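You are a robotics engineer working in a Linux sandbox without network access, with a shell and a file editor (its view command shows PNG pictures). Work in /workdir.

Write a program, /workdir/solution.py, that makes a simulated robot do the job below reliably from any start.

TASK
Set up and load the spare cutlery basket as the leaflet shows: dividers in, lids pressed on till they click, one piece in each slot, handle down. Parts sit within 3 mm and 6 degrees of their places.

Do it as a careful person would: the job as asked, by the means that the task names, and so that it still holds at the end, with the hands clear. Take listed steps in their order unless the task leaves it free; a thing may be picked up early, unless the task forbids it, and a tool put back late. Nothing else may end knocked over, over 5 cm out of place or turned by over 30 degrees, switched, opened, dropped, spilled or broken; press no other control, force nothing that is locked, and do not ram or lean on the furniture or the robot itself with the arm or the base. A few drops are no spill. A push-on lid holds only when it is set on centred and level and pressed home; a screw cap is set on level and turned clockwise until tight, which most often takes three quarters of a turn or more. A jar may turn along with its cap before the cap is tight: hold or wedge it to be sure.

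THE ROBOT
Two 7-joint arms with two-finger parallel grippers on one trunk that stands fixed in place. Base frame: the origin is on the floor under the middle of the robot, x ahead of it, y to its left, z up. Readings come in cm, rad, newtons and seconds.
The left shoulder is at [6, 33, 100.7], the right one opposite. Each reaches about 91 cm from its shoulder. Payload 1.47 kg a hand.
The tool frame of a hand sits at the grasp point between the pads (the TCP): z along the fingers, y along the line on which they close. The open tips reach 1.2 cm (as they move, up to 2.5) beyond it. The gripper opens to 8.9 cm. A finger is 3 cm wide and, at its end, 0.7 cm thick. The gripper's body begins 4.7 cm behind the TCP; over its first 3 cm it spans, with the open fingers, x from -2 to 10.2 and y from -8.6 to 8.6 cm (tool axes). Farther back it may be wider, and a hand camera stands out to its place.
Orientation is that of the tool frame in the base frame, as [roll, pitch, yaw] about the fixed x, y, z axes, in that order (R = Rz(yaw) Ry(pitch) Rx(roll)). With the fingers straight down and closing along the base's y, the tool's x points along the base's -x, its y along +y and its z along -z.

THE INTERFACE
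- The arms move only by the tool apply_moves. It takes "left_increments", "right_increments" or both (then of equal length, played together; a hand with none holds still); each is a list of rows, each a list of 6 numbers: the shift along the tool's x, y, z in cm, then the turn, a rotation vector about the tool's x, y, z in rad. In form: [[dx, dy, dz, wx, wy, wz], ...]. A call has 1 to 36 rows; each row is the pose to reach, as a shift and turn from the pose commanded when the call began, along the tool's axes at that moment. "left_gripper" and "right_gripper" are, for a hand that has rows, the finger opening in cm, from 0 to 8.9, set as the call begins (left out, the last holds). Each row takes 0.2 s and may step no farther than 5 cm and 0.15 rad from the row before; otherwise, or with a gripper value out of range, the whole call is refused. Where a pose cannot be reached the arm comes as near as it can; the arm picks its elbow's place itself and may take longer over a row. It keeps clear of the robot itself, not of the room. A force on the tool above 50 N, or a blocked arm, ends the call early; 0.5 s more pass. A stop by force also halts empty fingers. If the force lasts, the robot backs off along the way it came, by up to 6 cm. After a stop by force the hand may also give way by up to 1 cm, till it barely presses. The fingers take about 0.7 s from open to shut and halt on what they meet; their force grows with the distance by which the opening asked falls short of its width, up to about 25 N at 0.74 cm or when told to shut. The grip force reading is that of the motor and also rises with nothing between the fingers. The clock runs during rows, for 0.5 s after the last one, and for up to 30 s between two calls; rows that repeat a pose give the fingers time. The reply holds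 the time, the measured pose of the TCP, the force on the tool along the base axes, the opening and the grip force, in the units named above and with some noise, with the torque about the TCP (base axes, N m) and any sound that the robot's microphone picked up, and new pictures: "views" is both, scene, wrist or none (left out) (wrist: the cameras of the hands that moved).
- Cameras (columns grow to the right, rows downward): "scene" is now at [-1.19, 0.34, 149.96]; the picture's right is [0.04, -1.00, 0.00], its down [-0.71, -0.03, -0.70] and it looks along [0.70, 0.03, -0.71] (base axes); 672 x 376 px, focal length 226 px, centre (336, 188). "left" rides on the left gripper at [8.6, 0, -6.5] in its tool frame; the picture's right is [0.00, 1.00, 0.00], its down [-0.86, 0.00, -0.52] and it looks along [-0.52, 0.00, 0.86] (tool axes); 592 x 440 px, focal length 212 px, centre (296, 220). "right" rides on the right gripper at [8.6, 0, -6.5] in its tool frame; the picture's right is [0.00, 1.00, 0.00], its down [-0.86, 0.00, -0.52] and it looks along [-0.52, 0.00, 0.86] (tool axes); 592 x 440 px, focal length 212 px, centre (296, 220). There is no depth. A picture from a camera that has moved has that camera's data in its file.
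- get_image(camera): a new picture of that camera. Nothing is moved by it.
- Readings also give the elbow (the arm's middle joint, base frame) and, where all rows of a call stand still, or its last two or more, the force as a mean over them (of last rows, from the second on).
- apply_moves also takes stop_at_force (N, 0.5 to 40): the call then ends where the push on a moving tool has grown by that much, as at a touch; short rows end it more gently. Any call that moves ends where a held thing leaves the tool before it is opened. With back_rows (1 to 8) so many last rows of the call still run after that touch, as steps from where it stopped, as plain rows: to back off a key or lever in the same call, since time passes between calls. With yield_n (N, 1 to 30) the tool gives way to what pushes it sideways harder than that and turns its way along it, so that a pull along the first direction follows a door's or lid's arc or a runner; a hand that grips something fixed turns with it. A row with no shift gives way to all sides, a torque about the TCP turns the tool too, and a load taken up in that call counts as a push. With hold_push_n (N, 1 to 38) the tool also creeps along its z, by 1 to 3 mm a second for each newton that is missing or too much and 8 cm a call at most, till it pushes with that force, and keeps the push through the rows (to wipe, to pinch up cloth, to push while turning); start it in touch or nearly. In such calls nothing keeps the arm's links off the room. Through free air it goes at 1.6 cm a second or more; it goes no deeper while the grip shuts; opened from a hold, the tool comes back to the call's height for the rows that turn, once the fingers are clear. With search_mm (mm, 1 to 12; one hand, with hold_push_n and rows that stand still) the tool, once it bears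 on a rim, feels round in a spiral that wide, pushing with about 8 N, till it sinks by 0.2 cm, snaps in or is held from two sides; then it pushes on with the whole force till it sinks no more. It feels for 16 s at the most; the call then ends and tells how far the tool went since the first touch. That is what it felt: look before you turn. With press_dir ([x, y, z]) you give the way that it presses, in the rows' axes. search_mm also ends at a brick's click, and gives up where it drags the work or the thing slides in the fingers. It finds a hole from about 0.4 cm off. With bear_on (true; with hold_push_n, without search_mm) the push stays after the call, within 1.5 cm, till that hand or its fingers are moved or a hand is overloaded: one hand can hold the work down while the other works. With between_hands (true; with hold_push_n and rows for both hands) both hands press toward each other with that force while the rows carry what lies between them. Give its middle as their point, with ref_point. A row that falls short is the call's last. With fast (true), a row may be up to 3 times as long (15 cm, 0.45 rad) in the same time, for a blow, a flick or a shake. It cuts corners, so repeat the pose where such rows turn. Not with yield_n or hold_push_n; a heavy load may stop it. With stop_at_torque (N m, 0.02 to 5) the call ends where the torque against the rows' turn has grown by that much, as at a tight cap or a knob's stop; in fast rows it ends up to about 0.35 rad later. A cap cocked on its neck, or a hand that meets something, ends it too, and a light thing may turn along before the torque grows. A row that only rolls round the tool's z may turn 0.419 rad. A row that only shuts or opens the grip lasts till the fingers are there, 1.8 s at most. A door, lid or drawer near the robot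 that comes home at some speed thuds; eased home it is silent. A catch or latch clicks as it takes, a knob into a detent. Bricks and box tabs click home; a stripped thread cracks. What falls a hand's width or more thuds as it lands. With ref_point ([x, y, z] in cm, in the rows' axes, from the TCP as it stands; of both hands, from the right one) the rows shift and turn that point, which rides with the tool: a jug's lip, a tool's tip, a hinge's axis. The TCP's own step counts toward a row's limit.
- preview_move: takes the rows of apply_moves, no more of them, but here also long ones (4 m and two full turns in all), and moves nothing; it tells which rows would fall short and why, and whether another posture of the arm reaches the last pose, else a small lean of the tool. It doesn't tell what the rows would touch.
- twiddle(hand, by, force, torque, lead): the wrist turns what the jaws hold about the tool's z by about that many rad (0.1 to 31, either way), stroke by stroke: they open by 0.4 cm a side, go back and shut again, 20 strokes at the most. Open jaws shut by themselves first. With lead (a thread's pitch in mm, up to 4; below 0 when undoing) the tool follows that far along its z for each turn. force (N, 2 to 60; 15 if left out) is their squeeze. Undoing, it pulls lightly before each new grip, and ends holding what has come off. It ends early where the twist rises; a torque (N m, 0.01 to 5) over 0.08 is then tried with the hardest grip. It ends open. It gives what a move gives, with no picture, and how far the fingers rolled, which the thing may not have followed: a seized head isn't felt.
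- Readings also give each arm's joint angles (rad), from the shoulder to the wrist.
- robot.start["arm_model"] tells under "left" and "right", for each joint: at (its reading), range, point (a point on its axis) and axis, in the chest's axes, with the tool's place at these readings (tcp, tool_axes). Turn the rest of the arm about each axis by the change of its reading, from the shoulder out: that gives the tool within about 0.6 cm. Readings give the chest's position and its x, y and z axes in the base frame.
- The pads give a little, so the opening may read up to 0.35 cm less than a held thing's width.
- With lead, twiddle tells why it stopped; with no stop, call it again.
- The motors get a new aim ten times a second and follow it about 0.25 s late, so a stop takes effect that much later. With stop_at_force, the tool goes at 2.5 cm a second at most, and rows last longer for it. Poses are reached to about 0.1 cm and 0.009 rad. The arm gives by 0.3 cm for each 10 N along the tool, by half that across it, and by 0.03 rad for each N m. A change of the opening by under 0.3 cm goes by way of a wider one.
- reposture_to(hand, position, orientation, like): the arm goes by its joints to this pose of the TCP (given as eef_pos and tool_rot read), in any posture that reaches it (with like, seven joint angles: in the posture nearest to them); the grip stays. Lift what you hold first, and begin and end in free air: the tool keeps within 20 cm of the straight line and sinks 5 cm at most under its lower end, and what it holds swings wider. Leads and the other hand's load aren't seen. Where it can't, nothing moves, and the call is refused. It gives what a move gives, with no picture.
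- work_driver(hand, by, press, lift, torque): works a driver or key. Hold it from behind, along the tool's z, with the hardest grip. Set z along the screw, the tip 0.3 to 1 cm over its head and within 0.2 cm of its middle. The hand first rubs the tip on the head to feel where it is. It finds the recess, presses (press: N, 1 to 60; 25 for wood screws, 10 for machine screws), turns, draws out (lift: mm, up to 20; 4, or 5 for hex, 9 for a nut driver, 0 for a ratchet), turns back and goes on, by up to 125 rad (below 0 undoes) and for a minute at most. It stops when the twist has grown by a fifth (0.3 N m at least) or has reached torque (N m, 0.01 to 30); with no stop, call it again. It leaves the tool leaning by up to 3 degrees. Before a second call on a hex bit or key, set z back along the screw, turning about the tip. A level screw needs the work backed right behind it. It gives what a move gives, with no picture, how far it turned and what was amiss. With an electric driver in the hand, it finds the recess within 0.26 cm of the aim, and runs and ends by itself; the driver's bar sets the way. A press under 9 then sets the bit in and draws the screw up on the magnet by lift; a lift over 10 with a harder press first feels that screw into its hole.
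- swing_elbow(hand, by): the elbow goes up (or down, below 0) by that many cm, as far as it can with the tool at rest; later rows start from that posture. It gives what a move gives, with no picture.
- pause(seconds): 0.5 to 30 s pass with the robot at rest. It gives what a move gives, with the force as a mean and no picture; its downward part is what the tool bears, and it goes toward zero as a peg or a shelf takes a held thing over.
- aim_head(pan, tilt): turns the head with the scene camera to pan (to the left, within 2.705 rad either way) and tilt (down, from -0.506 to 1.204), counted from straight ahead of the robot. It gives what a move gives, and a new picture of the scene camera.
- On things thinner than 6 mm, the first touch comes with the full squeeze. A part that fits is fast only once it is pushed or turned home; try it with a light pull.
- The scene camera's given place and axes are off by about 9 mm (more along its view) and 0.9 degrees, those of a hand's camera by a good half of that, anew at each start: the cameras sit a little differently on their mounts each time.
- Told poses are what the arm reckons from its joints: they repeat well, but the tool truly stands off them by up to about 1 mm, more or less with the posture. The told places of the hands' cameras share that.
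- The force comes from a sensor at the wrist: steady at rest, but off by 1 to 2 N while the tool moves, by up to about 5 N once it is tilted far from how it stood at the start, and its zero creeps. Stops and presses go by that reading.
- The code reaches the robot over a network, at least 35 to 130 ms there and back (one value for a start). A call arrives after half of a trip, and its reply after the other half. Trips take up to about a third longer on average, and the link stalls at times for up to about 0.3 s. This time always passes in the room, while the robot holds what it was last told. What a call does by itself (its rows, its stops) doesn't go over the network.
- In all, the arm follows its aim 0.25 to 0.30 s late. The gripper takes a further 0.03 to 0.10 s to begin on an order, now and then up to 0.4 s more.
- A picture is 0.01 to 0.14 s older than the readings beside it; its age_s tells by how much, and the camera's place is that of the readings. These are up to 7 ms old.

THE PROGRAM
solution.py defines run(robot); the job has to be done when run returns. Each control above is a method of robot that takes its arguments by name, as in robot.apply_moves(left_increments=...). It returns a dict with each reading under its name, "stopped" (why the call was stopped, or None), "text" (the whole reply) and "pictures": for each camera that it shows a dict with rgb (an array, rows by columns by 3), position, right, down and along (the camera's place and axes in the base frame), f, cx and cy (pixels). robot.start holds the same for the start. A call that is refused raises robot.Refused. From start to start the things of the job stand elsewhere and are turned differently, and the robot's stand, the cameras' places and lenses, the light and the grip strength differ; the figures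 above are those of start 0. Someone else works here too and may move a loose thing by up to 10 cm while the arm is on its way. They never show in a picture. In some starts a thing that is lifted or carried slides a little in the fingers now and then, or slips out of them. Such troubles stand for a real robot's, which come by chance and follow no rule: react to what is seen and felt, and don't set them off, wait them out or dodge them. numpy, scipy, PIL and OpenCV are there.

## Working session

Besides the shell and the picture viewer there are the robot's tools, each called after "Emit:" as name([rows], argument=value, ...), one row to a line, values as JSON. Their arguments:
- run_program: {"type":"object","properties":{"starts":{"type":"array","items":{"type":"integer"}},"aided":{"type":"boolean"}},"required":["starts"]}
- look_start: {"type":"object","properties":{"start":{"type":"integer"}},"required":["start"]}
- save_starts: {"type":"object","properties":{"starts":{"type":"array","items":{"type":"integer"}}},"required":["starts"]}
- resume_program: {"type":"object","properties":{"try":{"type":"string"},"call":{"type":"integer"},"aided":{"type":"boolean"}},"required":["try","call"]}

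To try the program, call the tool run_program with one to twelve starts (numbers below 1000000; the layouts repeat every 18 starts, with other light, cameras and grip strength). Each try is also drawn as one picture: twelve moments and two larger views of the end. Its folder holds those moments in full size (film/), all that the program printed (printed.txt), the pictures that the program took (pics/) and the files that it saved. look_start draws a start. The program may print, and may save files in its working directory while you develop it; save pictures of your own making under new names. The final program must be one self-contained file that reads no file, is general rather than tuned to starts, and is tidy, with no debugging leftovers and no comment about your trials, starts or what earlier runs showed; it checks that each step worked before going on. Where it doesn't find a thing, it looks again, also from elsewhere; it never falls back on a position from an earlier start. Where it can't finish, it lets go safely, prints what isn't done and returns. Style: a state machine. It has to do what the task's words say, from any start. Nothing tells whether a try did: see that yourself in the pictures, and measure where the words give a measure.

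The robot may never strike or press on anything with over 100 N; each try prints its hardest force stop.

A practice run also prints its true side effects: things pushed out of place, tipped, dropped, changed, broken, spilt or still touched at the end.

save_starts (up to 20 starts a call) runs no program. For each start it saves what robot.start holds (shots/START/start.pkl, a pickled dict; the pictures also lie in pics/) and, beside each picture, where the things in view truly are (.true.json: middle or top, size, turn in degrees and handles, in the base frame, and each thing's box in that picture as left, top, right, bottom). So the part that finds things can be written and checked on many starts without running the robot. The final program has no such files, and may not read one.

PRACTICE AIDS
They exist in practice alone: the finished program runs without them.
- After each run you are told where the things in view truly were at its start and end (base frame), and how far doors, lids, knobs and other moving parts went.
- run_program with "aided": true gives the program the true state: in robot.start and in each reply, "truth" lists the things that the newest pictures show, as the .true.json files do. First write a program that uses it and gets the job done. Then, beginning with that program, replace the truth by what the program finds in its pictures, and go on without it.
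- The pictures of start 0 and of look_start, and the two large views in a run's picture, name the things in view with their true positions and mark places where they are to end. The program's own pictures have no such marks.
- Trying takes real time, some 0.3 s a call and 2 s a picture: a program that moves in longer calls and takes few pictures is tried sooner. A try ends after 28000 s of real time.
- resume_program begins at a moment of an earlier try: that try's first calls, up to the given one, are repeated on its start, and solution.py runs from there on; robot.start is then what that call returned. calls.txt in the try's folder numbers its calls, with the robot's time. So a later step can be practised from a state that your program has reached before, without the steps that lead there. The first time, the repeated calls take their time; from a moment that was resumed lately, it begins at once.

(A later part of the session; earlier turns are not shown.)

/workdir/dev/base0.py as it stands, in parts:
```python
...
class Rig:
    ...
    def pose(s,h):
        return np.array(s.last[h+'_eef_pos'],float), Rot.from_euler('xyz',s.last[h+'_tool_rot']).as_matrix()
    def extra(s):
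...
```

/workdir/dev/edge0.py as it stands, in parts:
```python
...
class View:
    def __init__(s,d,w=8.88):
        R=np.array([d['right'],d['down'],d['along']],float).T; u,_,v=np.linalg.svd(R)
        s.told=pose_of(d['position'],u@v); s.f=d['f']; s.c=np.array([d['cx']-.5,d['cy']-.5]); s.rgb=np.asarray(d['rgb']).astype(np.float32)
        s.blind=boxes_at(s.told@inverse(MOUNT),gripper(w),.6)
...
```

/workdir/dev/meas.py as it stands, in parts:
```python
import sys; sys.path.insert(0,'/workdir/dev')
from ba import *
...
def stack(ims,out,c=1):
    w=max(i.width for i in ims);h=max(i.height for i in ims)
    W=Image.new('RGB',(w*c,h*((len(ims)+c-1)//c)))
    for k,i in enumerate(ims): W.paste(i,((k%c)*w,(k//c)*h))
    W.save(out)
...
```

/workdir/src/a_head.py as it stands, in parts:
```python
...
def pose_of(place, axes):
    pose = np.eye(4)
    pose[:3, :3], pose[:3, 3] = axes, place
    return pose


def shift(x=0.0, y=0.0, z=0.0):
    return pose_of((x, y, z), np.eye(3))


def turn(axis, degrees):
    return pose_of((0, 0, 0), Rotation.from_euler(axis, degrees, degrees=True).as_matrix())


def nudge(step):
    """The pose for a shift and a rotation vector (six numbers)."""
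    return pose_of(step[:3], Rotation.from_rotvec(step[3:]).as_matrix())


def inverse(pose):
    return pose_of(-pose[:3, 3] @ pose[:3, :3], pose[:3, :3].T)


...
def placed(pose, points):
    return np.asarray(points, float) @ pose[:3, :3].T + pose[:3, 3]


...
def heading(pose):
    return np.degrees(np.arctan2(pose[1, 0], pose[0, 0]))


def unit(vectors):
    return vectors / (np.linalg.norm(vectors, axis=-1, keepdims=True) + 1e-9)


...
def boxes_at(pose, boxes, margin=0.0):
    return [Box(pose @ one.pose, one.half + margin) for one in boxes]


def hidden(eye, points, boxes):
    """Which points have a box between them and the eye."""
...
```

View /workdir/tmp/a.png

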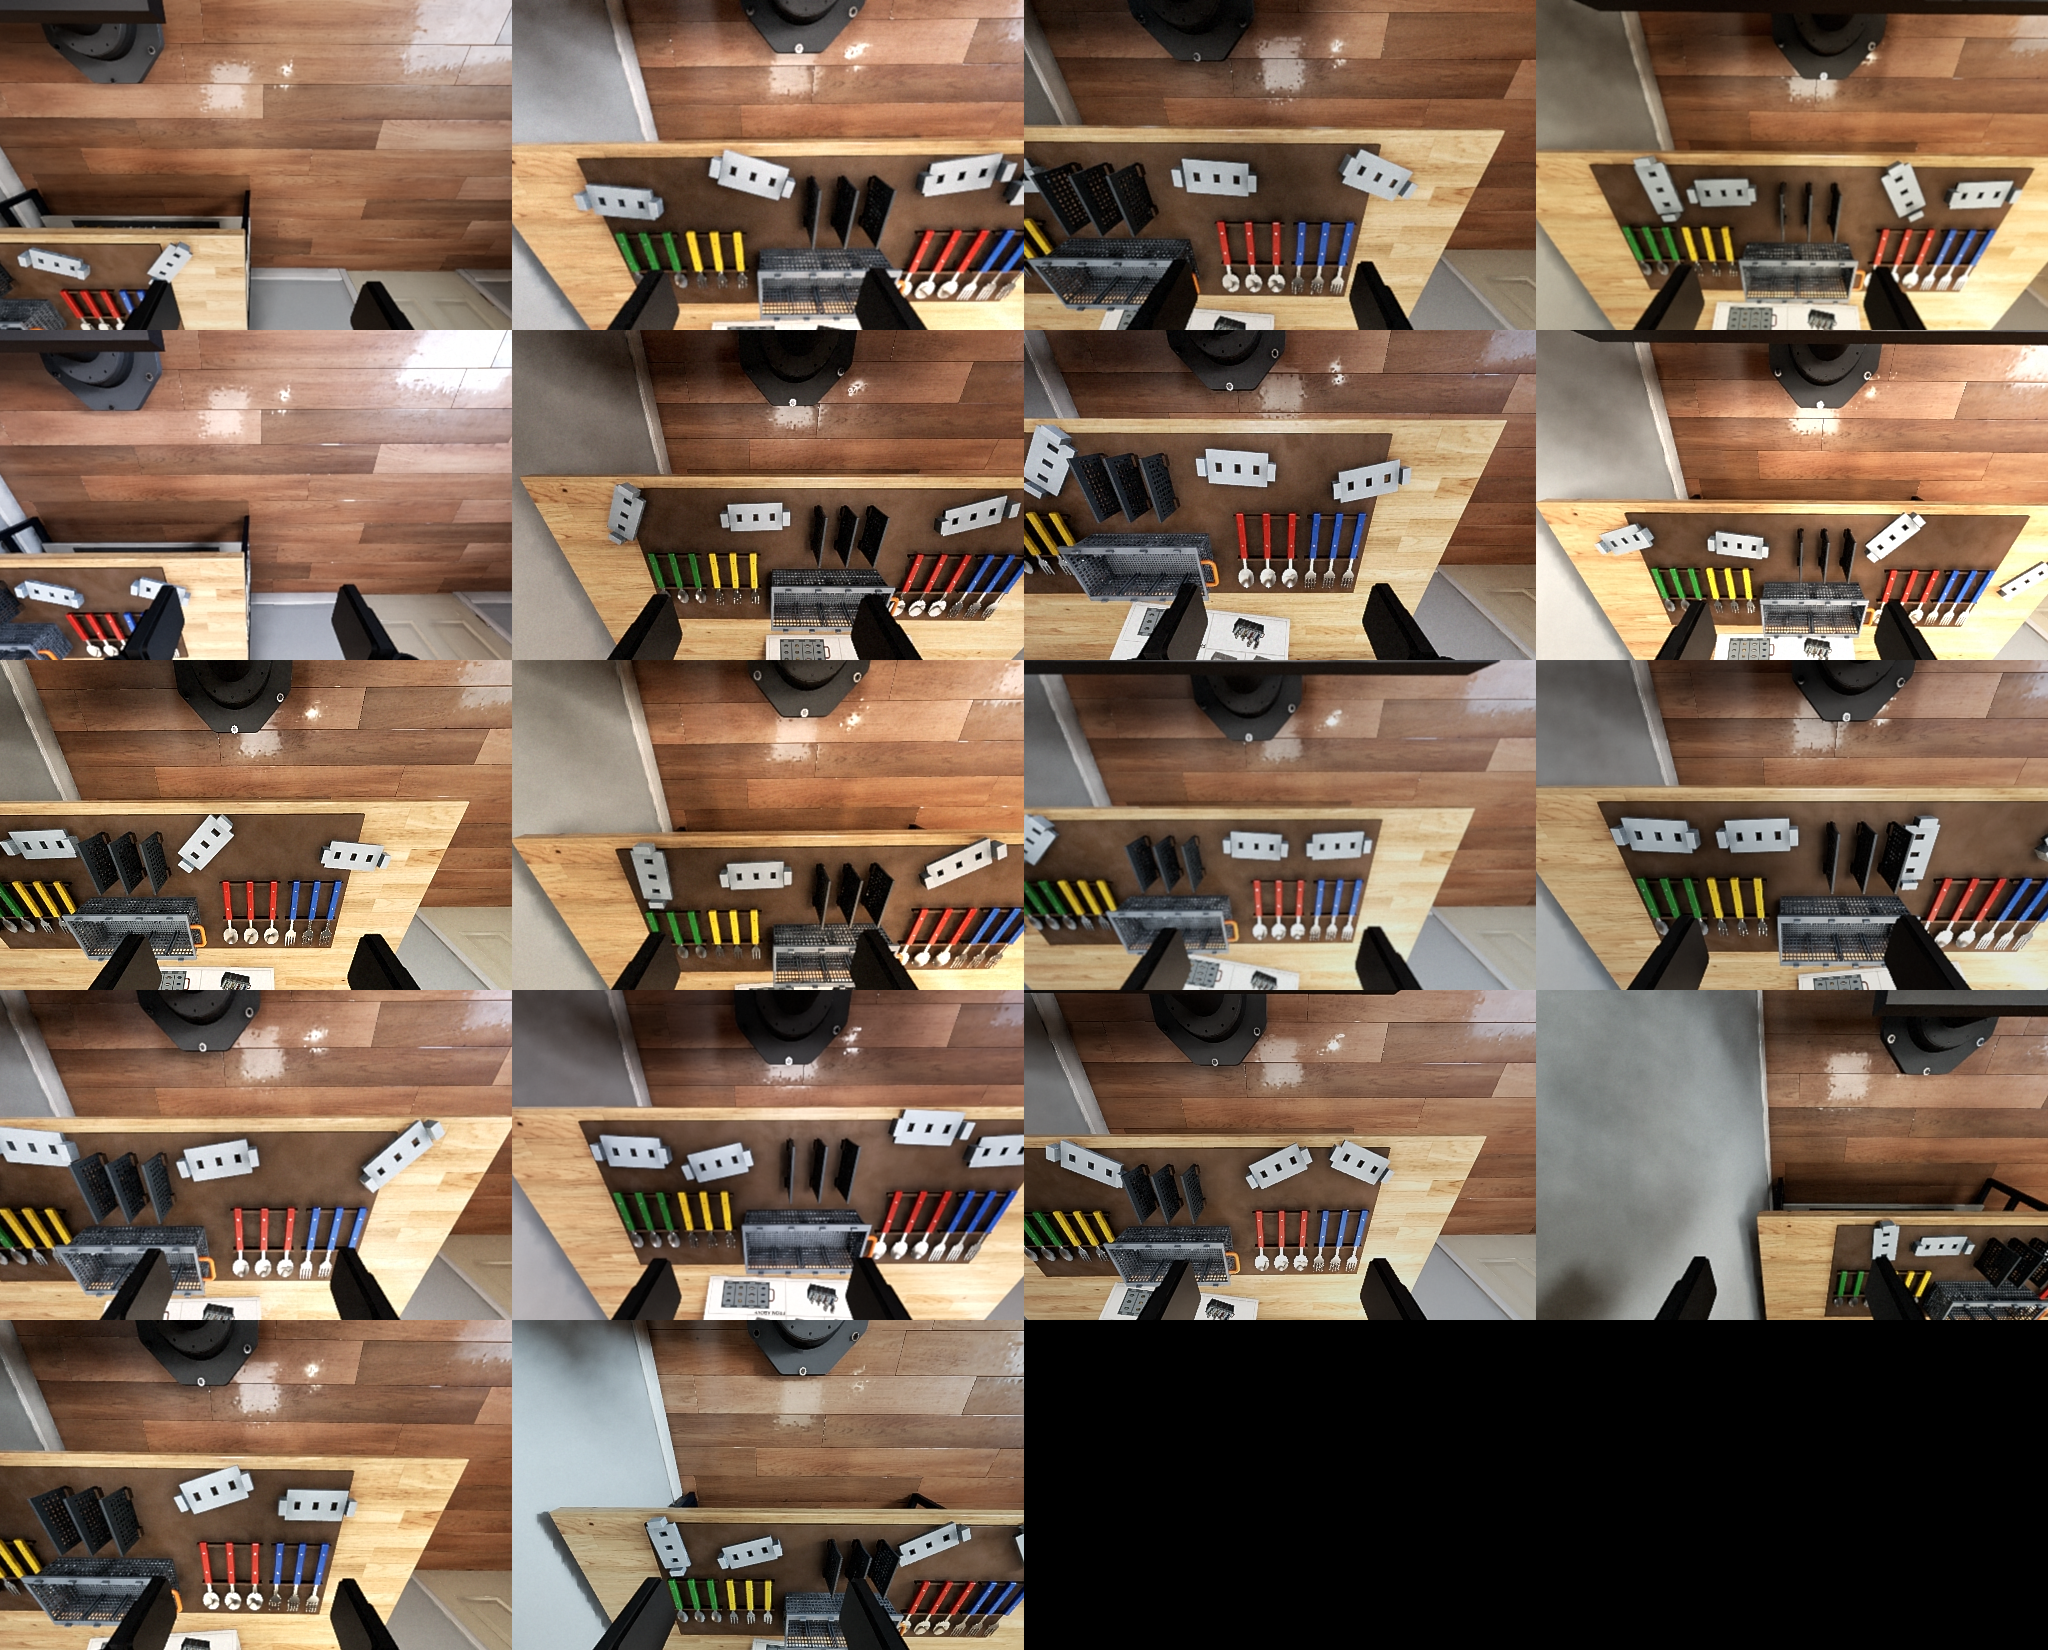

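```bash
cd /workdir && cat > src/b_model.py <<'E'
# ---------------------------------------------------------------- the parts and the hand

# Points on the edges of a part, each with the edge's direction, the way out of the part and the
# depth of the side wall below it.
Edges = namedtuple("Edges", "points along out wall")
# edges(eye) gives the Edges to look for, in the part's frame; tint names the part's colour.
Shape = namedtuple("Shape", "edges boxes tint")


def joined(parts):
    return Edges(*(np.concatenate(column) for column in zip(*parts)))


def edge(start, end, out, count, wall=0.0):
    start, end = np.array(start, float), np.array(end, float)
    points = start + (np.arange(count)[:, None] + 0.5) / count * (end - start)
    return Edges(points, np.tile(unit(end - start), (count, 1)),
                 np.tile(np.array(out, float), (count, 1)), np.full(count, wall))


def rectangle(x, half_x, half_y, z, counts, wall, hole=False):
    """The edges of a level face or hole, short of its corners."""
    way, long_x, long_y = -1 if hole else 1, half_x - 0.12, half_y - 0.12
    sides = []
    for side in (1, -1):
        at_x, at_y = x + side * half_x, side * half_y
        sides.append(edge((x - long_x, at_y, z), (x + long_x, at_y, z), (0, way * side, 0), counts[0], wall))
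        sides.append(edge((at_x, -long_y, z), (at_x, long_y, z), (way * side, 0, 0), counts[1], wall))
    return joined(sides)


def outline(solid, rounding, eye):
    """The silhouette of a box with rounded edges, as seen from the eye."""
    core, sides = solid.half - rounding, []
    for axis in range(3):
        across = [other for other in range(3) if other != axis]
        for signs in ((1, 1), (1, -1), (-1, 1), (-1, -1)):
            corner = np.zeros(3)
            corner[across] = signs
            middle, along = solid.pose[:3, 3] + corner * core, np.eye(3)[axis]
            out = unit(np.cross(along, middle - eye))
            out = out if out @ corner > 0 else -out
            if (out * corner)[across].min() >= 0:
                middle, half = middle + rounding * out, along * (core[axis] - 0.08)
                sides.append(edge(middle - half, middle + half, out, 24 if core[axis] > 2 else 9))
    return joined(sides)


# The basket's frame lies under its middle, with x away from the robot and y toward its handle.
MAT_Z = 74.8
FLOOR, RIM = 0.4, 7.9
BAYS_Y = (9.0, 3.0, -3.0, -9.0)
GROOVES_Y = (6.0, 0.0, -6.0)
BASKET_BODY = [box((-6.55, 6.55), (-12.47, 12.47), (0, RIM)), box((-3.1, 3.1), (12.47, 14.9), (6.0, 7.4))]
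TABS = [box((side * 5.75, side * 6.25), (y - 0.6, y + 0.6), (RIM, RIM + 0.7)) for side in (1, -1) for y in BAYS_Y]
RIM_EDGES = joined([one for side in (1, -1) for one in (
    edge((side * 6.55, -12.2, RIM), (side * 6.55, 12.2, RIM), (side, 0, 0), 60, 0.5),
    edge((side * 5.17, -11.7, RIM), (side * 5.17, 11.7, RIM), (-side, 0, 0), 50, 7.0),
    edge((-4.9, side * 12.47, RIM - 0.23), (4.9, side * 12.47, RIM - 0.23), (0, side, 0), 30, 0.8),
    edge((-4.9, side * 11.97, RIM - 0.23), (4.9, side * 11.97, RIM - 0.23), (0, -side, 0), 20, 7.0))])

# A divider's and a lid's frame lies under the part's middle, with x along it.
DIVIDER_BODY = box((-5.1, 5.1), (-0.2, 0.2), (0, 7.3))
DIVIDER_EDGES = rectangle(0, 5.1, 0.2, 7.3, (24, 8), 7.3)
DIVIDER = Shape(lambda eye: DIVIDER_EDGES, [DIVIDER_BODY], "grey")

PLATE, BLOCK, BLOCK_X, BLOCK_WIDTH = 0.8, 2.2, 5.97, 2.8
SLOTS_X = (3.25, 0.0, -3.25)
LID_PLATE = box((-5.25, 5.25), (-2.85, 2.85), (0, PLATE))
LID_BLOCKS = [box((side * 5.25, side * 6.7), (-1.4, 1.4), (0, BLOCK)) for side in (1, -1)]
SLOT_EDGES = joined([rectangle(x, 0.575, 0.825, PLATE, (4, 6), PLATE, hole=True) for x in SLOTS_X])
LID_EDGES = joined([SLOT_EDGES, rectangle(0, 5.25, 2.85, PLATE, (22, 16), PLATE)]
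                   + [rectangle(side * BLOCK_X, 0.725, 1.4, BLOCK, (3, 5), BLOCK) for side in (1, -1)])
LID = Shape(lambda eye: LID_EDGES, [LID_PLATE] + LID_BLOCKS, "grey")

# A piece's frame lies at the end of its handle, with x toward the head and z out of the hollow side.
HANDLE_WIDTH, HANDLE_THICKNESS = 1.35, 0.9


class Piece(namedtuple("Piece", "name tint length handle head_width head_at bulge")):
    """A kind of cutlery; its head is widest at head_at and bulges below the handle by bulge."""

    @property
    def boxes(self):
        thick, half = HANDLE_THICKNESS / 2, self.head_width / 2
        tip = 0.65 * half if self.bulge else half
        return [box((0, self.handle), (-HANDLE_WIDTH / 2, HANDLE_WIDTH / 2), (-thick, thick)),
                box((self.handle, self.length - 1.0), (-half, half), (-thick - self.bulge, thick)),
                box((self.length - 1.0, self.length), (-tip, tip), (-thick, thick))]

    def edges(self, eye):
        return outline(self.boxes[0], 0.15, eye)


# One kind for each bay, from the basket's handle on, in the leaflet's order.
PIECES = (Piece("dinner fork", "blue", 19.6, 10.5, 2.5, 17.6, 0.0),
          Piece("soup spoon", "red", 19.0, 10.5, 3.6, 16.2, 0.3),
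          Piece("cake fork", "yellow", 15.2, 9.6, 1.9, 13.8, 0.0),
          Piece("coffee spoon", "green", 14.8, 9.6, 2.5, 12.7, 0.1))


def divider_place(groove):
    return shift(0, GROOVES_Y[groove], FLOOR)


def lid_place(bay):
    return shift(0, BAYS_Y[bay], RIM)


def piece_place(bay, slot):
    return shift(SLOTS_X[slot], BAYS_Y[bay], FLOOR) @ turn("y", -90)


def finger_tip(opening):
    """How far the fingers end beyond the TCP; they swing on links."""
    return np.sqrt(5.5 ** 2 - (opening / 2 - 0.9) ** 2) - 3.0


def hand_boxes(opening):
    """Fingers, links, body and camera, in the tool frame."""
    tip, gap = finger_tip(opening), opening / 2
    knuckle_y, knuckle_z = 5.1 + 1.05 * gap - 0.06 * gap ** 2, -4.0 - 0.3 * gap - 0.075 * gap ** 2
    boxes = [box((-2.3, 2.7), (-5.1, 5.1), (-17, -4.8)), box((-5.5, -2.3), (-1.8, 1.8), (-12.3, -8)),
             box((7.2, 10.6), (-2.2, 2.2), (-10, -6.6)), box((2.7, 7.2), (-0.8, 0.8), (-12.5, -9))]
    for side in (1, -1):
        boxes += [box((-1.5, 1.5), (side * gap, side * (gap + 0.7)), (tip - 1.2, tip)),
                  box((-1.5, 1.5), (side * gap, side * (gap + 1.4)), (tip - 4.9, tip - 1.2)),
                  box((-1.3, 1.3), (side * gap, side * (gap + 2.9)), (tip - 7.2, tip - 4.9)),
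                  box((-0.7, 0.7), (side * (gap + 2), side * knuckle_y), (knuckle_z - 2, knuckle_z + 0.65))]
    return boxes


def hand_over(x, z, lean, depth=2.45):
    """A tool pose whose axis runs down through (x, 0, z), depth beyond the TCP.

    The fingers close along y and point toward +x by lean degrees; the camera is on the +x side.
    """
    return shift(x, 0, z) @ turn("y", -lean) @ turn("x", 180) @ shift(z=-depth)


E
cat > src/c_vision.py <<'E'
# ---------------------------------------------------------------- seeing

# For each coloured part: the middle and half width of its hues (degrees), and its least saturation.
HUES = {"blue": (224, 24, 0.47), "red": (-4, 17, 0.40), "yellow": (54, 14, 0.55),
        "green": (122, 42, 0.28), "orange": (27, 12, 0.62)}

Fit = namedtuple("Fit", "pose share")


class View:
    """A picture of a hand camera, with the camera's and the tool's pose."""

    def __init__(self, picture, tool, opening, correction):
        axes = np.array([picture["right"], picture["down"], picture["along"]], float).T
        self.told = pose_of(picture["position"], Rotation.from_matrix(axes).as_matrix())
        self.camera, self.tool = self.told @ correction, tool
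        self.focal, self.centre = picture["f"], np.array([picture["cx"], picture["cy"]]) - 0.5
        self.rgb = np.asarray(picture["rgb"], np.float32)
        self.sharp = cv2.GaussianBlur(cv2.cvtColor(self.rgb, cv2.COLOR_RGB2YCrCb), (0, 0), 0.7)
        self.hand = boxes_at(tool, [one for one in hand_boxes(opening) if one.pose[0, 3] < 2], 0.15)
        self.tints = {}

    def project(self, points, camera=None):
        local = placed(inverse(self.camera if camera is None else camera), points)
        return local[..., :2] / np.maximum(local[..., 2:], 0.01) * self.focal + self.centre

    def on_level(self, pixels, z):
        """Where the rays through some pixels meet the level z."""
        rays = np.c_[(pixels - self.centre) / self.focal, np.ones(len(pixels))] @ self.camera[:3, :3].T
        return self.camera[:3, 3] + rays * (z - self.camera[2, 3]) / np.minimum(rays[:, 2:], -1e-3)

    def shows(self, points, boxes=(), camera=None):
        """Which points are in the picture, with neither the hand nor these boxes before them."""
        camera = self.camera if camera is None else camera
        pixels = self.project(points, camera)
        inside = (pixels > 3).all(1) & (pixels < np.array(self.rgb.shape[1::-1]) - 4).all(1)
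        return inside & ~hidden(camera[:3, 3], points, self.hand + list(boxes))

    def tint(self, name):
        """How much each pixel has of a part's colour, from about 0 to about 100."""
        if name not in self.tints:
            red, green, blue = cv2.split(cv2.GaussianBlur(self.rgb, (0, 0), 0.6))
            if name == "grey":
                self.tints[name] = blue - 0.5 * red
            else:
                middle, width, least = HUES[name]
                hue = np.degrees(np.arctan2(3 ** 0.5 * (green - blue), 2 * red - green - blue))
                top, low = np.max([red, green, blue], 0), np.min([red, green, blue], 0)
                near = (width - np.abs((hue - middle + 180) % 360 - 180)) / 6 + 0.5
                strong = ((top - low) / (top + 10) - least) / 0.16 + 0.5
                self.tints[name] = (100 * np.clip(near, 0, 1) * np.clip(strong, 0, 1)).astype(np.float32)
        return self.tints[name]


def sample(image, pixels):
    pixels = pixels.astype(np.float32)
    return cv2.remap(image, pixels[..., 0], pixels[..., 1], cv2.INTER_CUBIC, borderMode=cv2.BORDER_REPLICATE)


def drops_across(image, pixels, normals, reach):
    """Offsets along each normal, in quarter pixels, and by how much the image falls there."""
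    offsets = np.arange(-reach - 0.5, reach + 0.51, 0.25)
    line = pixels[:, None] + offsets[:, None] * normals[:, None]
    sideways = (normals[:, ::-1] * (0.7, -0.7))[:, None]
    profile = (sample(image, line - sideways) + sample(image, line) + sample(image, line + sideways)) / 3
    return offsets[2:-2], profile[:, :-4] - profile[:, 4:]


def lock_on(image, pixels, normals, reach):
    """Offsets along the normals for the shift, turn and scale that best lay the edges on the image."""
    offsets, drops = drops_across(image, pixels, normals, 2 * reach)
    drops = np.clip(cv2.GaussianBlur(drops, (0, 0), sigmaX=3, sigmaY=0.01), -4, 12)
    arms = pixels - pixels.mean(0)
    arms /= np.sqrt((arms ** 2).sum(1).mean())
    effects = np.c_[normals, (arms[:, ::-1] * (1, -1) * normals).sum(1), (arms * normals).sum(1)]
    best, size = np.zeros(4), reach
    for count in (2 * int(reach / 1.5) + 1, 7):
        wide, narrow = np.linspace(-size, size, count), np.linspace(-size, size, 7) * (0.4 if size > 2 else 1)
        tries = best + np.stack(np.meshgrid(wide, wide, narrow, narrow), -1).reshape(-1, 4)
        columns = np.clip(np.rint((tries @ effects.T - offsets[0]) * 4).astype(int), 0, len(offsets) - 1)
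        scores = drops[np.arange(len(pixels)), columns].mean(1) - 0.02 * np.linalg.norm(tries, axis=1)
        best, size = tries[scores.argmax()], 1.5
    return effects @ best


def match_edges(view, camera, pose, shape, screens, reach):
    """Look for a shape's edges in a picture: widely by its colour, or closely by sharp contrast.

    Gives the points found (part's frame), their pixels and normals, and how many were looked for.
    """
    edges = shape.edges(placed(inverse(pose), camera[:3, 3]))

    def seen(points):
        return view.project(placed(pose, points), camera)

    pixels = seen(edges.points)
    normals = unit(seen(edges.points + 0.01 * edges.along) - pixels)[:, ::-1] * (1, -1)
    normals *= np.sign(((seen(edges.points + 0.01 * edges.out) - pixels) * normals).sum(1))[:, None]
    beside = placed(pose, edges.points + 0.08 * edges.out + (0, 0, 0.03))
    own = boxes_at(pose, shape.boxes) if shape.tint == "grey" else []
    usable = view.shows(beside, list(screens) + own, camera)
    wall = ((seen(edges.points - edges.wall[:, None] * (0, 0, 1)) - pixels) * normals).sum(1)
    if reach < 2:
        usable &= (wall < 0.4) | (wall > 2.5)
    points, pixels, normals = edges.points[usable], pixels[usable], normals[usable]
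    if len(points) < 12:
        return points[:0], pixels[:0], normals[:0], len(edges.points)
    if reach < 2:
        offsets, drops = drops_across(view.sharp, pixels, normals, reach)
        strength, least = np.linalg.norm(drops, axis=2), 4.0
    else:
        pixels = pixels + normals * lock_on(view.tint(shape.tint), pixels, normals, reach)[:, None]
        offsets, strength = drops_across(view.tint(shape.tint), pixels, normals, 2.0)
        least = 3.0
    peak = strength[:, 1:-1].argmax(1) + 1
    before, top, after = (strength[np.arange(len(peak)), peak + step] for step in (-1, 0, 1))
    found = (top >= before) & (top >= after) & (top > least)
    offset = offsets[peak] + 0.125 * (before - after) / np.minimum(before - 2 * top + after, -1e-6)
    return points[found], (pixels + normals * offset[:, None])[found], normals[found], len(points)


def fit_edges(views, arrange, shape, spread, screens, reach):
    """Find the numbers for which a shape's edges lie on those in the pictures.

    arrange(view, numbers) gives the camera's and the part's pose; spread is how far each number may
    lie from zero.  Gives the numbers and, for each view, the share of the edge points that agree.
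    """
    spread = np.array(spread, float)
    scaled = np.zeros(len(spread))
    for radius in (reach, 3.0, 1.6, 1.3):
        matches = [match_edges(view, *arrange(view, scaled * spread), shape, screens, radius) for view in views]
        weight = 0.09 * np.sqrt(sum(len(match[0]) for match in matches) / len(views) + 1)

        def misses(values):
            gaps = []
            for view, (points, pixels, normals, _) in zip(views, matches):
                camera, pose = arrange(view, values * spread)
                gaps.append(((view.project(placed(pose, points), camera) - pixels) * normals).sum(1))
            return gaps

        def softened(values):
            gaps = np.concatenate(misses(values))
            return np.r_[gaps / (1 + (gaps / 0.4) ** 2) ** 0.25, weight * values]

        scaled = least_squares(softened, scaled, max_nfev=25).x
    shares = [(np.abs(gaps) < 0.9).sum() / match[3] for gaps, match in zip(misses(scaled), matches)]
    return scaled * spread, shares


def refine(view, pose, shape, spread, screens=(), reach=8.0, pivot=np.eye(4)):
    """Fit a part's pose in one picture; spread is in cm and degrees, along the part's axes."""
    def arrange(view, step):
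        return view.camera, pose @ pivot @ nudge(step) @ inverse(pivot)

    step, shares = fit_edges([view], arrange, shape, np.r_[spread[:3], np.radians(spread[3:])], screens, reach)
    return Fit(arrange(view, step)[1], shares[0])


def scan(view, centre, size, z, pattern, headings, cell=0.25):
    """Where a grey pattern lies on the level z, as (likeness, pose on the mat), best first.

    pattern(x, y) is 1 on the part's pale faces, -1 on what is darker beside them, 0 elsewhere.
    """
    xs, ys = (middle + np.arange(-half, half, cell) for middle, half in zip(centre, size))
    points = np.stack([*np.meshgrid(xs, ys, indexing="ij"), np.full((len(xs), len(ys)), z)], -1)
    coarse = points[::3, ::3]
    open_to_view = view.shows(coarse.reshape(-1, 3)).reshape(coarse.shape[:2]).astype(np.float32)
    mask = cv2.resize(open_to_view, points.shape[1::-1], interpolation=cv2.INTER_NEAREST)
    image = sample(view.tint("grey"), view.project(points)) * mask
    across, along = np.meshgrid(*[np.arange(-15, 15.01, cell)] * 2)
    best, best_heading = np.full(image.shape, -1.0), np.zeros(image.shape)

    def summed(picture, kernel):
        return cv2.filter2D(picture, -1, kernel, borderType=cv2.BORDER_CONSTANT)

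    for degrees in headings:
        cos, sin = np.cos(np.radians(degrees)), np.sin(np.radians(degrees))
        signs = pattern(cos * along + sin * across, cos * across - sin * along)
        border = int(min(np.argwhere(signs).min(), len(signs) - 1 - np.argwhere(signs).max()))
        signs = signs[border:len(signs) - border, border:len(signs) - border]
        means, spreads, cover = [], 0.0, 1.0
        for kernel in ((signs > 0), (signs < 0)):
            kernel = (kernel / kernel.sum()).astype(np.float32)
            seen = np.maximum(summed(mask, kernel), 1e-3)
            means.append(summed(image, kernel) / seen)
            spreads = spreads + np.maximum(summed(image ** 2, kernel) / seen - means[-1] ** 2, 0)
            cover = np.minimum(cover, seen)
        contrast = means[0] - means[1]
        likeness = np.where(cover > 0.6, contrast / np.sqrt(contrast ** 2 + 2 * spreads + 100), -1)
        best_heading[likeness > best] = degrees
        best = np.maximum(best, likeness)
    peaks = np.argwhere((best > 0.4) & (best == cv2.dilate(best, np.ones((int(3 / cell) + 1,) * 2))))
    found = [(best[i, j], shift(xs[i], ys[j], MAT_Z) @ turn("z", best_heading[i, j])) for i, j in peaks]
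    return sorted(found, key=lambda one: -one[0])


def within(x, y, half_x, half_y):
    return (np.abs(x) <= half_x) & (np.abs(y) <= half_y)


def basket_pattern(x, y):
    rim = within(x, y, 6.4, 12.3) & ~within(x, y, 5.3, 11.8)
    return 1.0 * rim - (within(x, y, 7.9, 13.6) & ~within(x, y, 6.8, 12.7))


def lid_pattern(x, y):
    slots = np.min([np.abs(x - slot) for slot in SLOTS_X], 0)
    plate = within(x, y, 5.1, 2.65) & ~within(slots, y, 0.7, 0.95)
    beside = within(x, y, 5.0, 4.0) & (np.abs(y) > 3.4)
    return 1.0 * plate - (beside | within(slots, y, 0.45, 0.7))


def divider_pattern(x, y):
    return 1.0 * within(x, y, 5.0, 0.14) - (within(x, y, 6.2, 0.75) & ~within(x, y, 5.3, 0.35))


def find_handles(view, piece, z):
    """Poses of the pieces of one kind that lie at the level z, by the colour of their handles."""
    count, labels = cv2.connectedComponents((view.tint(piece.tint) > 45).astype(np.uint8))
    poses = []
    for label in np.flatnonzero(np.bincount(labels.ravel(), minlength=count) > 60)[1:]:
        points = view.on_level(np.argwhere(labels == label)[:, ::-1].astype(float), z)[:, :2]
        along, across = np.linalg.eigh(np.cov(points.T))[1].T[::-1]
        (start, end), (left, right) = (np.percentile(points @ axis, (0.5, 99.5)) for axis in (along, across))
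        if 0.8 < (end - start) / piece.handle < 1.2 and 0.7 < right - left < 2.6:
            middle = along * (start + end) / 2 + across * (left + right) / 2
            centred = shift(*middle, z) @ turn("z", np.degrees(np.arctan2(along[1], along[0])))
            both = [centred @ turn("z", way) @ shift(-piece.handle / 2) for way in (0, 180)]
            poses.append(max(both, key=lambda pose: head_likeness(view, piece, pose)))
    return poses


def head_likeness(view, piece, pose):
    """How much greyer the place of the head is than the table just beside it."""
    def greyness(across):
        points = [(x, side * across, 0) for x in np.linspace(piece.handle + 0.4, piece.head_at, 16) for side in (1, -1)]
        points = placed(pose, points)
        red, _, blue = sample(view.rgb, view.project(points)[None])[0].T
        return np.where(view.shows(points), (blue - red) / (blue + red + 20), np.nan)

    gain = greyness(0.12) - greyness(piece.head_width / 2 + 0.5)
    return np.nanmedian(gain) if np.isfinite(gain).sum() > 8 else 0.06


E
cat > dev/lib.py <<'E'
import sys,glob,pickle,os,json,time
sys.path.insert(0,'/workdir/dev')
for f in sorted(glob.glob('/workdir/src/*.py')): exec(compile(open(f).read(),f,'exec'))
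from PIL import Image, ImageDraw
from meas import stack
np.set_printoptions(suppress=True,linewidth=200,precision=3)
def load(f): return pickle.load(open(glob.glob(f)[0],'rb'))
def tool_of(r,h): return pose_of(r[h+'_eef_pos'],Rotation.from_euler('xyz',r[h+'_tool_rot']).as_matrix())
def old_view(f,corr=np.eye(4)):
    d=load(f); h=d['cam']; return View(d,pose_of(*d[h+'_pose']),d[h+'_w'],corr)
def show(p): return np.round(np.r_[p[:3,3],Rotation.from_matrix(p[:3,:3]).as_euler('xyz',degrees=True)],2)
def draw(view,items,scale=1,crop=None,label='',screens=()):
    im=Image.fromarray(view.rgb.astype(np.uint8)).resize((592*scale,440*scale),Image.BICUBIC); dr=ImageDraw.Draw(im)
    for pose,shape in items:
        e=shape.edges(placed(inverse(pose),view.camera[:3,3])); uv=(view.project(placed(pose,e.points))+.5)*scale
        for u,v in uv: dr.rectangle([u-.5,v-.5,u+.5,v+.5],fill=(255,0,255))
        P,px,n,_=match_edges(view,view.camera,pose,shape,screens,1.3)
        for u,v in (px+.5)*scale: dr.rectangle([u-.5,v-.5,u+.5,v+.5],fill=(0,255,0))
    if crop: im=im.crop(tuple(c*scale for c in crop))
    ImageDraw.Draw(im).text((3,3),label,fill=(255,255,0)); return im
E
cat > dev/t3.py <<'E'
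from lib import *
BASKET=Shape(lambda e:RIM_EDGES,TABS,'grey')
for i in range(18):
    s=load(f'/workdir/shots/{i}/start.pkl')
    for h in ('left','right'):
        v=View(s['pictures'][h],tool_of(s,h),8.88,np.eye(4)); T=json.load(open(f'/workdir/shots/{i}/pics/000_{h}.true.json'))
        T=T if isinstance(T,list) else T['things']
        t0=time.time()
        lids=scan(v,(55,0),(25,65),MAT_Z+PLATE,lid_pattern,range(0,180,6)); t1=time.time()
        o=[]
        for sc,p in lids[:6]:
            f=refine(v,p,LID,(1,1,.6,3,3,6),reach=4); o.append((round(float(sc),2),round(float(f.share),2),np.round(f.pose[:2,3]).astype(int).tolist()))
        b=scan(v,(68,0),(28,40),MAT_Z+RIM,basket_pattern,range(-20,21,4))
        print(i,h[0],'lids',o,'basket',[(round(float(sc),2),p[:2,3].round().tolist()) for sc,p in b[:2]],[ (len(H),sum(abs(heading(p))<20 for p in H)) for H in [find_handles(v,k,76.2) for k in PIECES]],round(t1-t0,1),round(time.time()-t1,1))
E
cd dev; time python3 t3.py 2>&1 | sed 's/np.int64//g'
```

```text
0 l lids [(0.89, 0.96, [61, 14]), (0.88, 0.88, [61, 41]), (0.73, 0.59, [60, 11]), (0.69, 0.42, [55, 54]), (0.66, 0.49, [51, 1]), (0.64, 0.27, [43, 6])] basket [(0.46, [79.0, -8.0]), (0.44, [54.0, 28.0])] [(1, (1)), (0, 0), (0, 0), (0, 0)] 2.3 0.8
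0 r lids [(0.97, 0.97, [60, -23]), (0.96, 0.94, [61, 15]), (0.93, 0.99, [60, -44]), (0.89, 0.99, [60, 42]), (0.83, 0.55, [62, 18]), (0.78, 0.5, [61, -26])] basket [(0.47, [73.0, -7.0]), (0.46, [92.0, -13.0])] [(3, (3)), (0, 0), (3, (3)), (1, (0))] 1.3 1.0
1 l lids [(0.97, 0.93, [51, 36]), (0.95, 0.95, [48, 20]), (0.92, 0.84, [48, -15]), (0.78, 0.54, [51, 39]), (0.75, 0.45, [51, 32]), (0.74, 0.49, [47, -17])] basket [(0.45, [77.0, 36.0]), (0.43, [77.0, 31.0])] [(1, (1)), (3, (3)), (0, 0), (0, 0)] 1.9 0.9
1 r lids [(0.98, 0.85, [50, 36]), (0.96, 0.86, [48, 20]), (0.96, 0.91, [48, -15]), (0.95, 0.89, [53, -39]), (0.81, 0.51, [53, -42]), (0.8, 0.44, [47, 23])] basket [(0.56, [64.0, -2.0]), (0.52, [69.0, -2.0])] [(2, (2)), (0, 0), (3, (3)), (3, (3))] 2.6 1.2
2 l lids [(0.97, 0.95, [46, 22]), (0.93, 0.96, [45, 49]), (0.91, 0.79, [45, -12]), (0.74, 0.48, [45, 26]), (0.73, 0.22, [41, 62]), (0.72, 0.35, [41, 60])] basket [(0.72, [63.0, 4.0]), (0.46, [81.0, 19.0])] [(3, (3)), (3, (3)), (3, (1)), (0, 0)] 1.7 0.9
2 r lids [(0.98, 0.98, [46, -14]), (0.97, 1.0, [46, 22]), (0.95, 0.98, [44, -38]), (0.79, 0.47, [46, 25]), (0.78, 0.58, [46, 18]), (0.77, 0.37, [46, 51])] basket [(0.54, [90.0, -0.0]), (0.48, [64.0, 1.0])] [(3, (3)), (0, 0), (3, (3)), (3, (3))] 1.3 0.9
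3 l lids [(0.97, 0.95, [46, 25]), (0.96, 0.98, [46, -28]), (0.94, 1.0, [45, 9]), (0.93, 0.98, [45, -41]), (0.83, 0.6, [46, -32]), (0.79, 0.47, [46, -25])] basket [(0.82, [64.0, -12.0]), (0.6, [79.0, -6.0])] [(0, 0), (3, (3)), (3, (2)), (0, 0)] 1.4 1.4
3 r lids [(0.97, 0.92, [46, -28]), (0.97, 0.76, [46, 24]), (0.94, 0.9, [45, 9]), (0.94, 0.98, [45, -41]), (0.82, 0.58, [46, 28]), (0.76, 0.44, [41, -41])] basket [(0.52, [63.0, -13.0]), (0.48, [91.0, -25.0])] [(1, (1)), (3, (2)), (3, (3)), (3, (3))] 2.3 1.4
4 l lids [(0.91, 0.94, [61, 12]), (0.73, 0.44, [50, 34]), (0.73, 0.42, [50, 23]), (0.73, 0.41, [50, 28]), (0.73, 0.47, [50, 31]), (0.72, 0.69, [60, 9])] basket [(0.52, [76.0, -4.0]), (0.43, [88.0, 2.0])] [(0, 0), (0, 0), (0, 0), (0, 0)] 2.9 1.6
4 r lids [(0.96, 0.84, [63, -43]), (0.95, 0.97, [61, -19]), (0.94, 0.99, [62, -46]), (0.79, 0.63, [62, -16]), (0.74, 0.7, [62, -50]), (0.72, 0.51, [60, -22])] basket [(0.48, [49.0, -33.0]), (0.44, [79.0, -8.0])] [(0, 0), (0, 0), (0, 0), (3, (2))] 2.2 1.2
5 l lids [(0.98, 0.98, [45, -13]), (0.97, 1.0, [45, 30]), (0.96, 0.99, [43, 49]), (0.82, 0.63, [45, -16]), (0.78, 0.58, [45, -9]), (0.73, 0.53, [43, 45])] basket [(0.8, [63.0, 3.0]), (0.65, [64.0, -0.0])] [(3, (3)), (0, 0), (3, (2)), (0, 0)] 2.4 1.2
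5 r lids [(0.99, 1.0, [46, -13]), (0.97, 0.97, [45, 31]), (0.92, 0.98, [45, -39]), (0.82, 0.52, [45, 34]), (0.79, 0.86, [67, 8]), (0.76, 0.48, [46, 28])] basket [(0.87, [64.0, 3.0]), (0.65, [64.0, -1.0])] [(3, (3)), (0, 0), (3, (3)), (3, (3))] 2.2 1.3
6 l lids [(0.98, 1.0, [40, 13]), (0.97, 0.96, [42, 36]), (0.94, 0.96, [39, -20]), (0.75, 0.36, [40, 16]), (0.75, 0.58, [41, -22]), (0.73, 0.47, [40, 9])] basket [(0.6, [58.0, -6.0]), (0.56, [72.0, -34.0])] [(3, (3)), (0, 0), (2, (2)), (0, 0)] 2.5 1.1
6 r lids [(0.98, 0.93, [40, 13]), (0.97, 1.0, [39, -20]), (0.94, 0.98, [52, -57]), (0.83, 0.51, [40, 16]), (0.79, 0.49, [37, -18]), (0.77, 0.52, [40, 10])] basket [(0.57, [58.0, -7.0]), (0.52, [72.0, -6.0])] [(1, (1)), (0, 0), (3, (3)), (3, (3))] 2.0 0.9
7 l lids [(0.97, 1.0, [50, 10]), (0.96, 0.96, [52, -25]), (0.95, 0.99, [62, 48]), (0.93, 0.9, [64, 46]), (0.81, 0.61, [52, -28]), (0.79, 0.51, [53, -22])] basket [(0.5, [46.0, -9.0]), (0.5, [77.0, 24.0])] [(3, (3)), (2, (2)), (0, 0), (0, 0)] 1.3 0.9
7 r lids [(0.97, 1.0, [53, -24]), (0.96, 0.99, [51, 10]), (0.89, 0.96, [52, -50]), (0.88, 0.9, [64, 48]), (0.74, 0.44, [54, -21]), (0.74, 0.4, [52, -53])] basket [(0.52, [64.0, -7.0]), (0.49, [70.0, -7.0])] [(3, (3)), (2, (2)), (3, (3)), (3, (3))] 2.4 1.6
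8 l lids [(0.98, 0.99, [46, -34]), (0.97, 1.0, [45, -1]), (0.96, 0.98, [48, 29]), (0.83, 0.52, [48, 32]), (0.83, 0.65, [46, -37]), (0.82, 0.59, [46, -31])] basket [(0.71, [65.0, -18.0]), (0.56, [65.0, -24.0])] [(3, (3)), (0, 0), (3, (2)), (0, 0)] 2.4 1.1
8 r lids [(0.98, 1.0, [45, -33]), (0.97, 0.99, [46, -50]), (0.95, 0.95, [45, -1]), (0.94, 0.91, [48, 31]), (0.9, 0.67, [49, 34]), (0.82, 0.55, [46, -54])] basket [(0.82, [65.0, -17.0]), (0.56, [65.0, -20.0])] [(3, (3)), (0, 0), (3, (3)), (3, (3))] 1.4 0.9
9 l lids [(0.98, 0.99, [53, 20]), (0.98, 0.97, [55, -18]), (0.96, 0.95, [54, 43]), (0.83, 0.55, [55, -21]), (0.78, 0.56, [55, -15]), (0.77, 0.57, [56, 45])] basket [(0.53, [46.0, -6.0]), (0.52, [46.0, -8.0])] [(0, 0), (0, 0), (2, (2)), (0, 0)] 1.5 0.8
9 r lids [(0.98, 1.0, [56, -18]), (0.96, 0.99, [56, -39]), (0.96, 0.99, [53, 20]), (0.82, 0.6, [59, -39]), (0.77, 0.52, [52, 23]), (0.77, 0.4, [56, -22])] basket [(0.51, [74.0, -2.0]), (0.49, [68.0, -2.0])] [(3, (2)), (0, 0), (3, (3)), (2, (2))] 1.3 1.0
10 l lids [(0.97, 0.95, [46, 24]), (0.97, 0.85, [46, 7]), (0.91, 0.98, [45, -42]), (0.91, 1.0, [66, -62]), (0.77, 0.51, [47, -44]), (0.77, 0.47, [67, -14])] basket [(0.77, [65.0, -14.0]), (0.46, [65.0, -20.0])] [(0, 0), (3, (3)), (0, 0), (0, 0)] 1.7 0.8
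10 r lids [(0.97, 0.97, [46, 8]), (0.96, 1.0, [44, -40]), (0.95, 0.99, [64, -61]), (0.84, 0.89, [46, 26]), (0.84, 0.66, [46, 11]), (0.83, 0.66, [67, -61])] basket [(0.63, [64.0, -12.0]), (0.52, [80.0, -10.0])] [(3, (3)), (0, 0), (3, (3)), (3, (3))] 1.3 0.8
11 l lids [(0.99, 0.99, [49, -1]), (0.98, 1.0, [44, 27]), (0.97, 1.0, [46, -29]), (0.82, 0.65, [46, -32]), (0.82, 0.52, [46, -26]), (0.81, 0.61, [52, -1])] basket [(0.7, [64.0, -13.0]), (0.56, [64.0, -18.0])] [(0, 0), (0, 0), (3, (1)), (0, 0)] 1.3 0.8
11 r lids [(0.98, 0.97, [44, -28]), (0.98, 0.99, [44, -45]), (0.8, 0.53, [44, -49]), (0.79, 0.94, [48, 0]), (0.76, 0.4, [44, -42]), (0.75, 0.48, [45, -31])] basket [(0.74, [63.0, -12.0]), (0.63, [63.0, -16.0])] [(3, (3)), (0, 0), (3, (3)), (3, (3))] 1.3 0.8
12 l lids [(0.97, 1.0, [44, 14]), (0.95, 0.91, [42, -16]), (0.9, 0.95, [44, 45]), (0.78, 0.58, [42, -19]), (0.74, 0.54, [45, 11]), (0.73, 0.42, [42, -12])] basket [(0.65, [63.0, -2.0]), (0.56, [78.0, 9.0])] [(2, (2)), (0, 0), (2, (2)), (0, 0)] 1.3 0.9
12 r lids [(0.97, 0.95, [44, 15]), (0.97, 0.93, [46, -33]), (0.96, 0.98, [42, -16]), (0.8, 0.8, [66, 4]), (0.79, 0.45, [44, 18]), (0.75, 0.85, [66, -1])] basket [(0.83, [64.0, -2.0]), (0.65, [64.0, 0.0])] [(2, (2)), (1, (0)), (3, (3)), (3, (3))] 0.9 0.7
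13 l lids [(0.98, 0.99, [41, 36]), (0.98, 0.95, [37, 20]), (0.95, 0.99, [43, -18]), (0.78, 0.37, [37, 16]), (0.78, 0.36, [36, 23]), (0.77, 0.54, [44, -21])] basket [(0.75, [59.0, -2.0]), (0.52, [59.0, 2.0])] [(3, (3)), (0, 0), (2, (1)), (0, 0)] 1.0 0.7
13 r lids [(0.98, 0.95, [36, 19]), (0.98, 0.85, [41, 35]), (0.98, 0.98, [41, -36]), (0.95, 0.95, [43, -20]), (0.84, 0.51, [37, 22]), (0.84, 0.56, [40, 38])] basket [(0.88, [59.0, -3.0]), (0.63, [59.0, 1.0])] [(3, (3)), (0, 0), (3, (3)), (3, (3))] 0.9 0.6
14 l lids [(0.97, 0.99, [44, 27]), (0.97, 0.99, [43, 43]), (0.95, 0.93, [44, -11]), (0.79, 0.57, [45, -8]), (0.76, 0.53, [42, -14]), (0.76, 0.74, [66, 2])] basket [(0.81, [64.0, 3.0]), (0.56, [64.0, 7.0])] [(0, 0), (0, 0), (3, (3)), (0, 0)] 1.2 0.7
14 r lids [(0.95, 0.9, [45, -37]), (0.95, 0.86, [43, 27]), (0.94, 0.89, [42, -11]), (0.93, 0.82, [42, 44]), (0.84, 0.5, [43, 47]), (0.81, 0.47, [45, -40])] basket [(0.82, [64.0, 2.0]), (0.59, [64.0, 6.0])] [(3, (3)), (1, (1)), (3, (3)), (3, (3))] 1.3 1.0
15 l lids [(0.97, 0.94, [56, 32]), (0.97, 0.95, [60, -23]), (0.95, 0.96, [60, 7]), (0.88, 0.99, [60, -37]), (0.83, 0.65, [60, -26]), (0.79, 0.57, [57, 36])] basket [(0.52, [87.0, 8.0]), (0.45, [54.0, 27.0])] [(3, (3)), (3, (3)), (0, 0), (0, 0)] 1.4 0.8
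15 r lids [(0.97, 0.97, [61, -24]), (0.92, 0.85, [61, -37]), (0.81, 0.68, [61, -20]), (0.75, 0.65, [58, -38]), (0.74, 0.55, [61, -27]), (0.73, 0.73, [61, 5])] basket [(0.56, [79.0, -11.0]), (0.55, [79.0, -9.0])] [(0, 0), (0, 0), (1, (1)), (2, (2))] 1.0 0.8
16 l lids [(0.99, 0.98, [46, 33]), (0.96, 0.98, [44, 15]), (0.75, 0.45, [46, 30]), (0.75, 0.62, [46, 36]), (0.73, 0.41, [77, 31]), (0.73, 0.39, [77, 29])] basket [(0.83, [62.0, -6.0]), (0.67, [63.0, -9.0])] [(3, (3)), (1, (1)), (2, (2)), (0, 0)] 1.2 0.8
16 r lids [(0.97, 0.9, [46, 33]), (0.96, 0.95, [44, 15]), (0.94, 0.96, [44, -45]), (0.93, 0.99, [45, -29]), (0.82, 0.53, [46, 36]), (0.74, 0.43, [46, 30])] basket [(0.79, [64.0, -7.0]), (0.6, [64.0, -4.0])] [(3, (3)), (3, (3)), (3, (3)), (3, (3))] 1.3 0.8
17 l lids [(0.94, 0.93, [59, 42]), (0.93, 0.91, [59, 20]), (0.92, 0.95, [62, -18]), (0.83, 0.89, [60, -35]), (0.79, 0.72, [61, 44]), (0.75, 0.66, [56, 40])] basket [(0.55, [54.0, 28.0]), (0.44, [54.0, 17.0])] [(3, (3)), (2, (2)), (0, 0), (0, 0)] 1.3 0.8
17 r lids [(0.96, 0.96, [61, -18]), (0.96, 0.99, [59, 19]), (0.94, 0.97, [60, -35]), (0.94, 0.98, [59, 42]), (0.82, 0.63, [62, 44]), (0.8, 0.62, [63, -35])] basket [(0.49, [90.0, -6.0]), (0.49, [72.0, 2.0])] [(1, (1)), (0, 0), (3, (3)), (3, (2))] 1.3 0.9
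real	1m36.294s
user	1m33.103s
sys	0m0.457s
```

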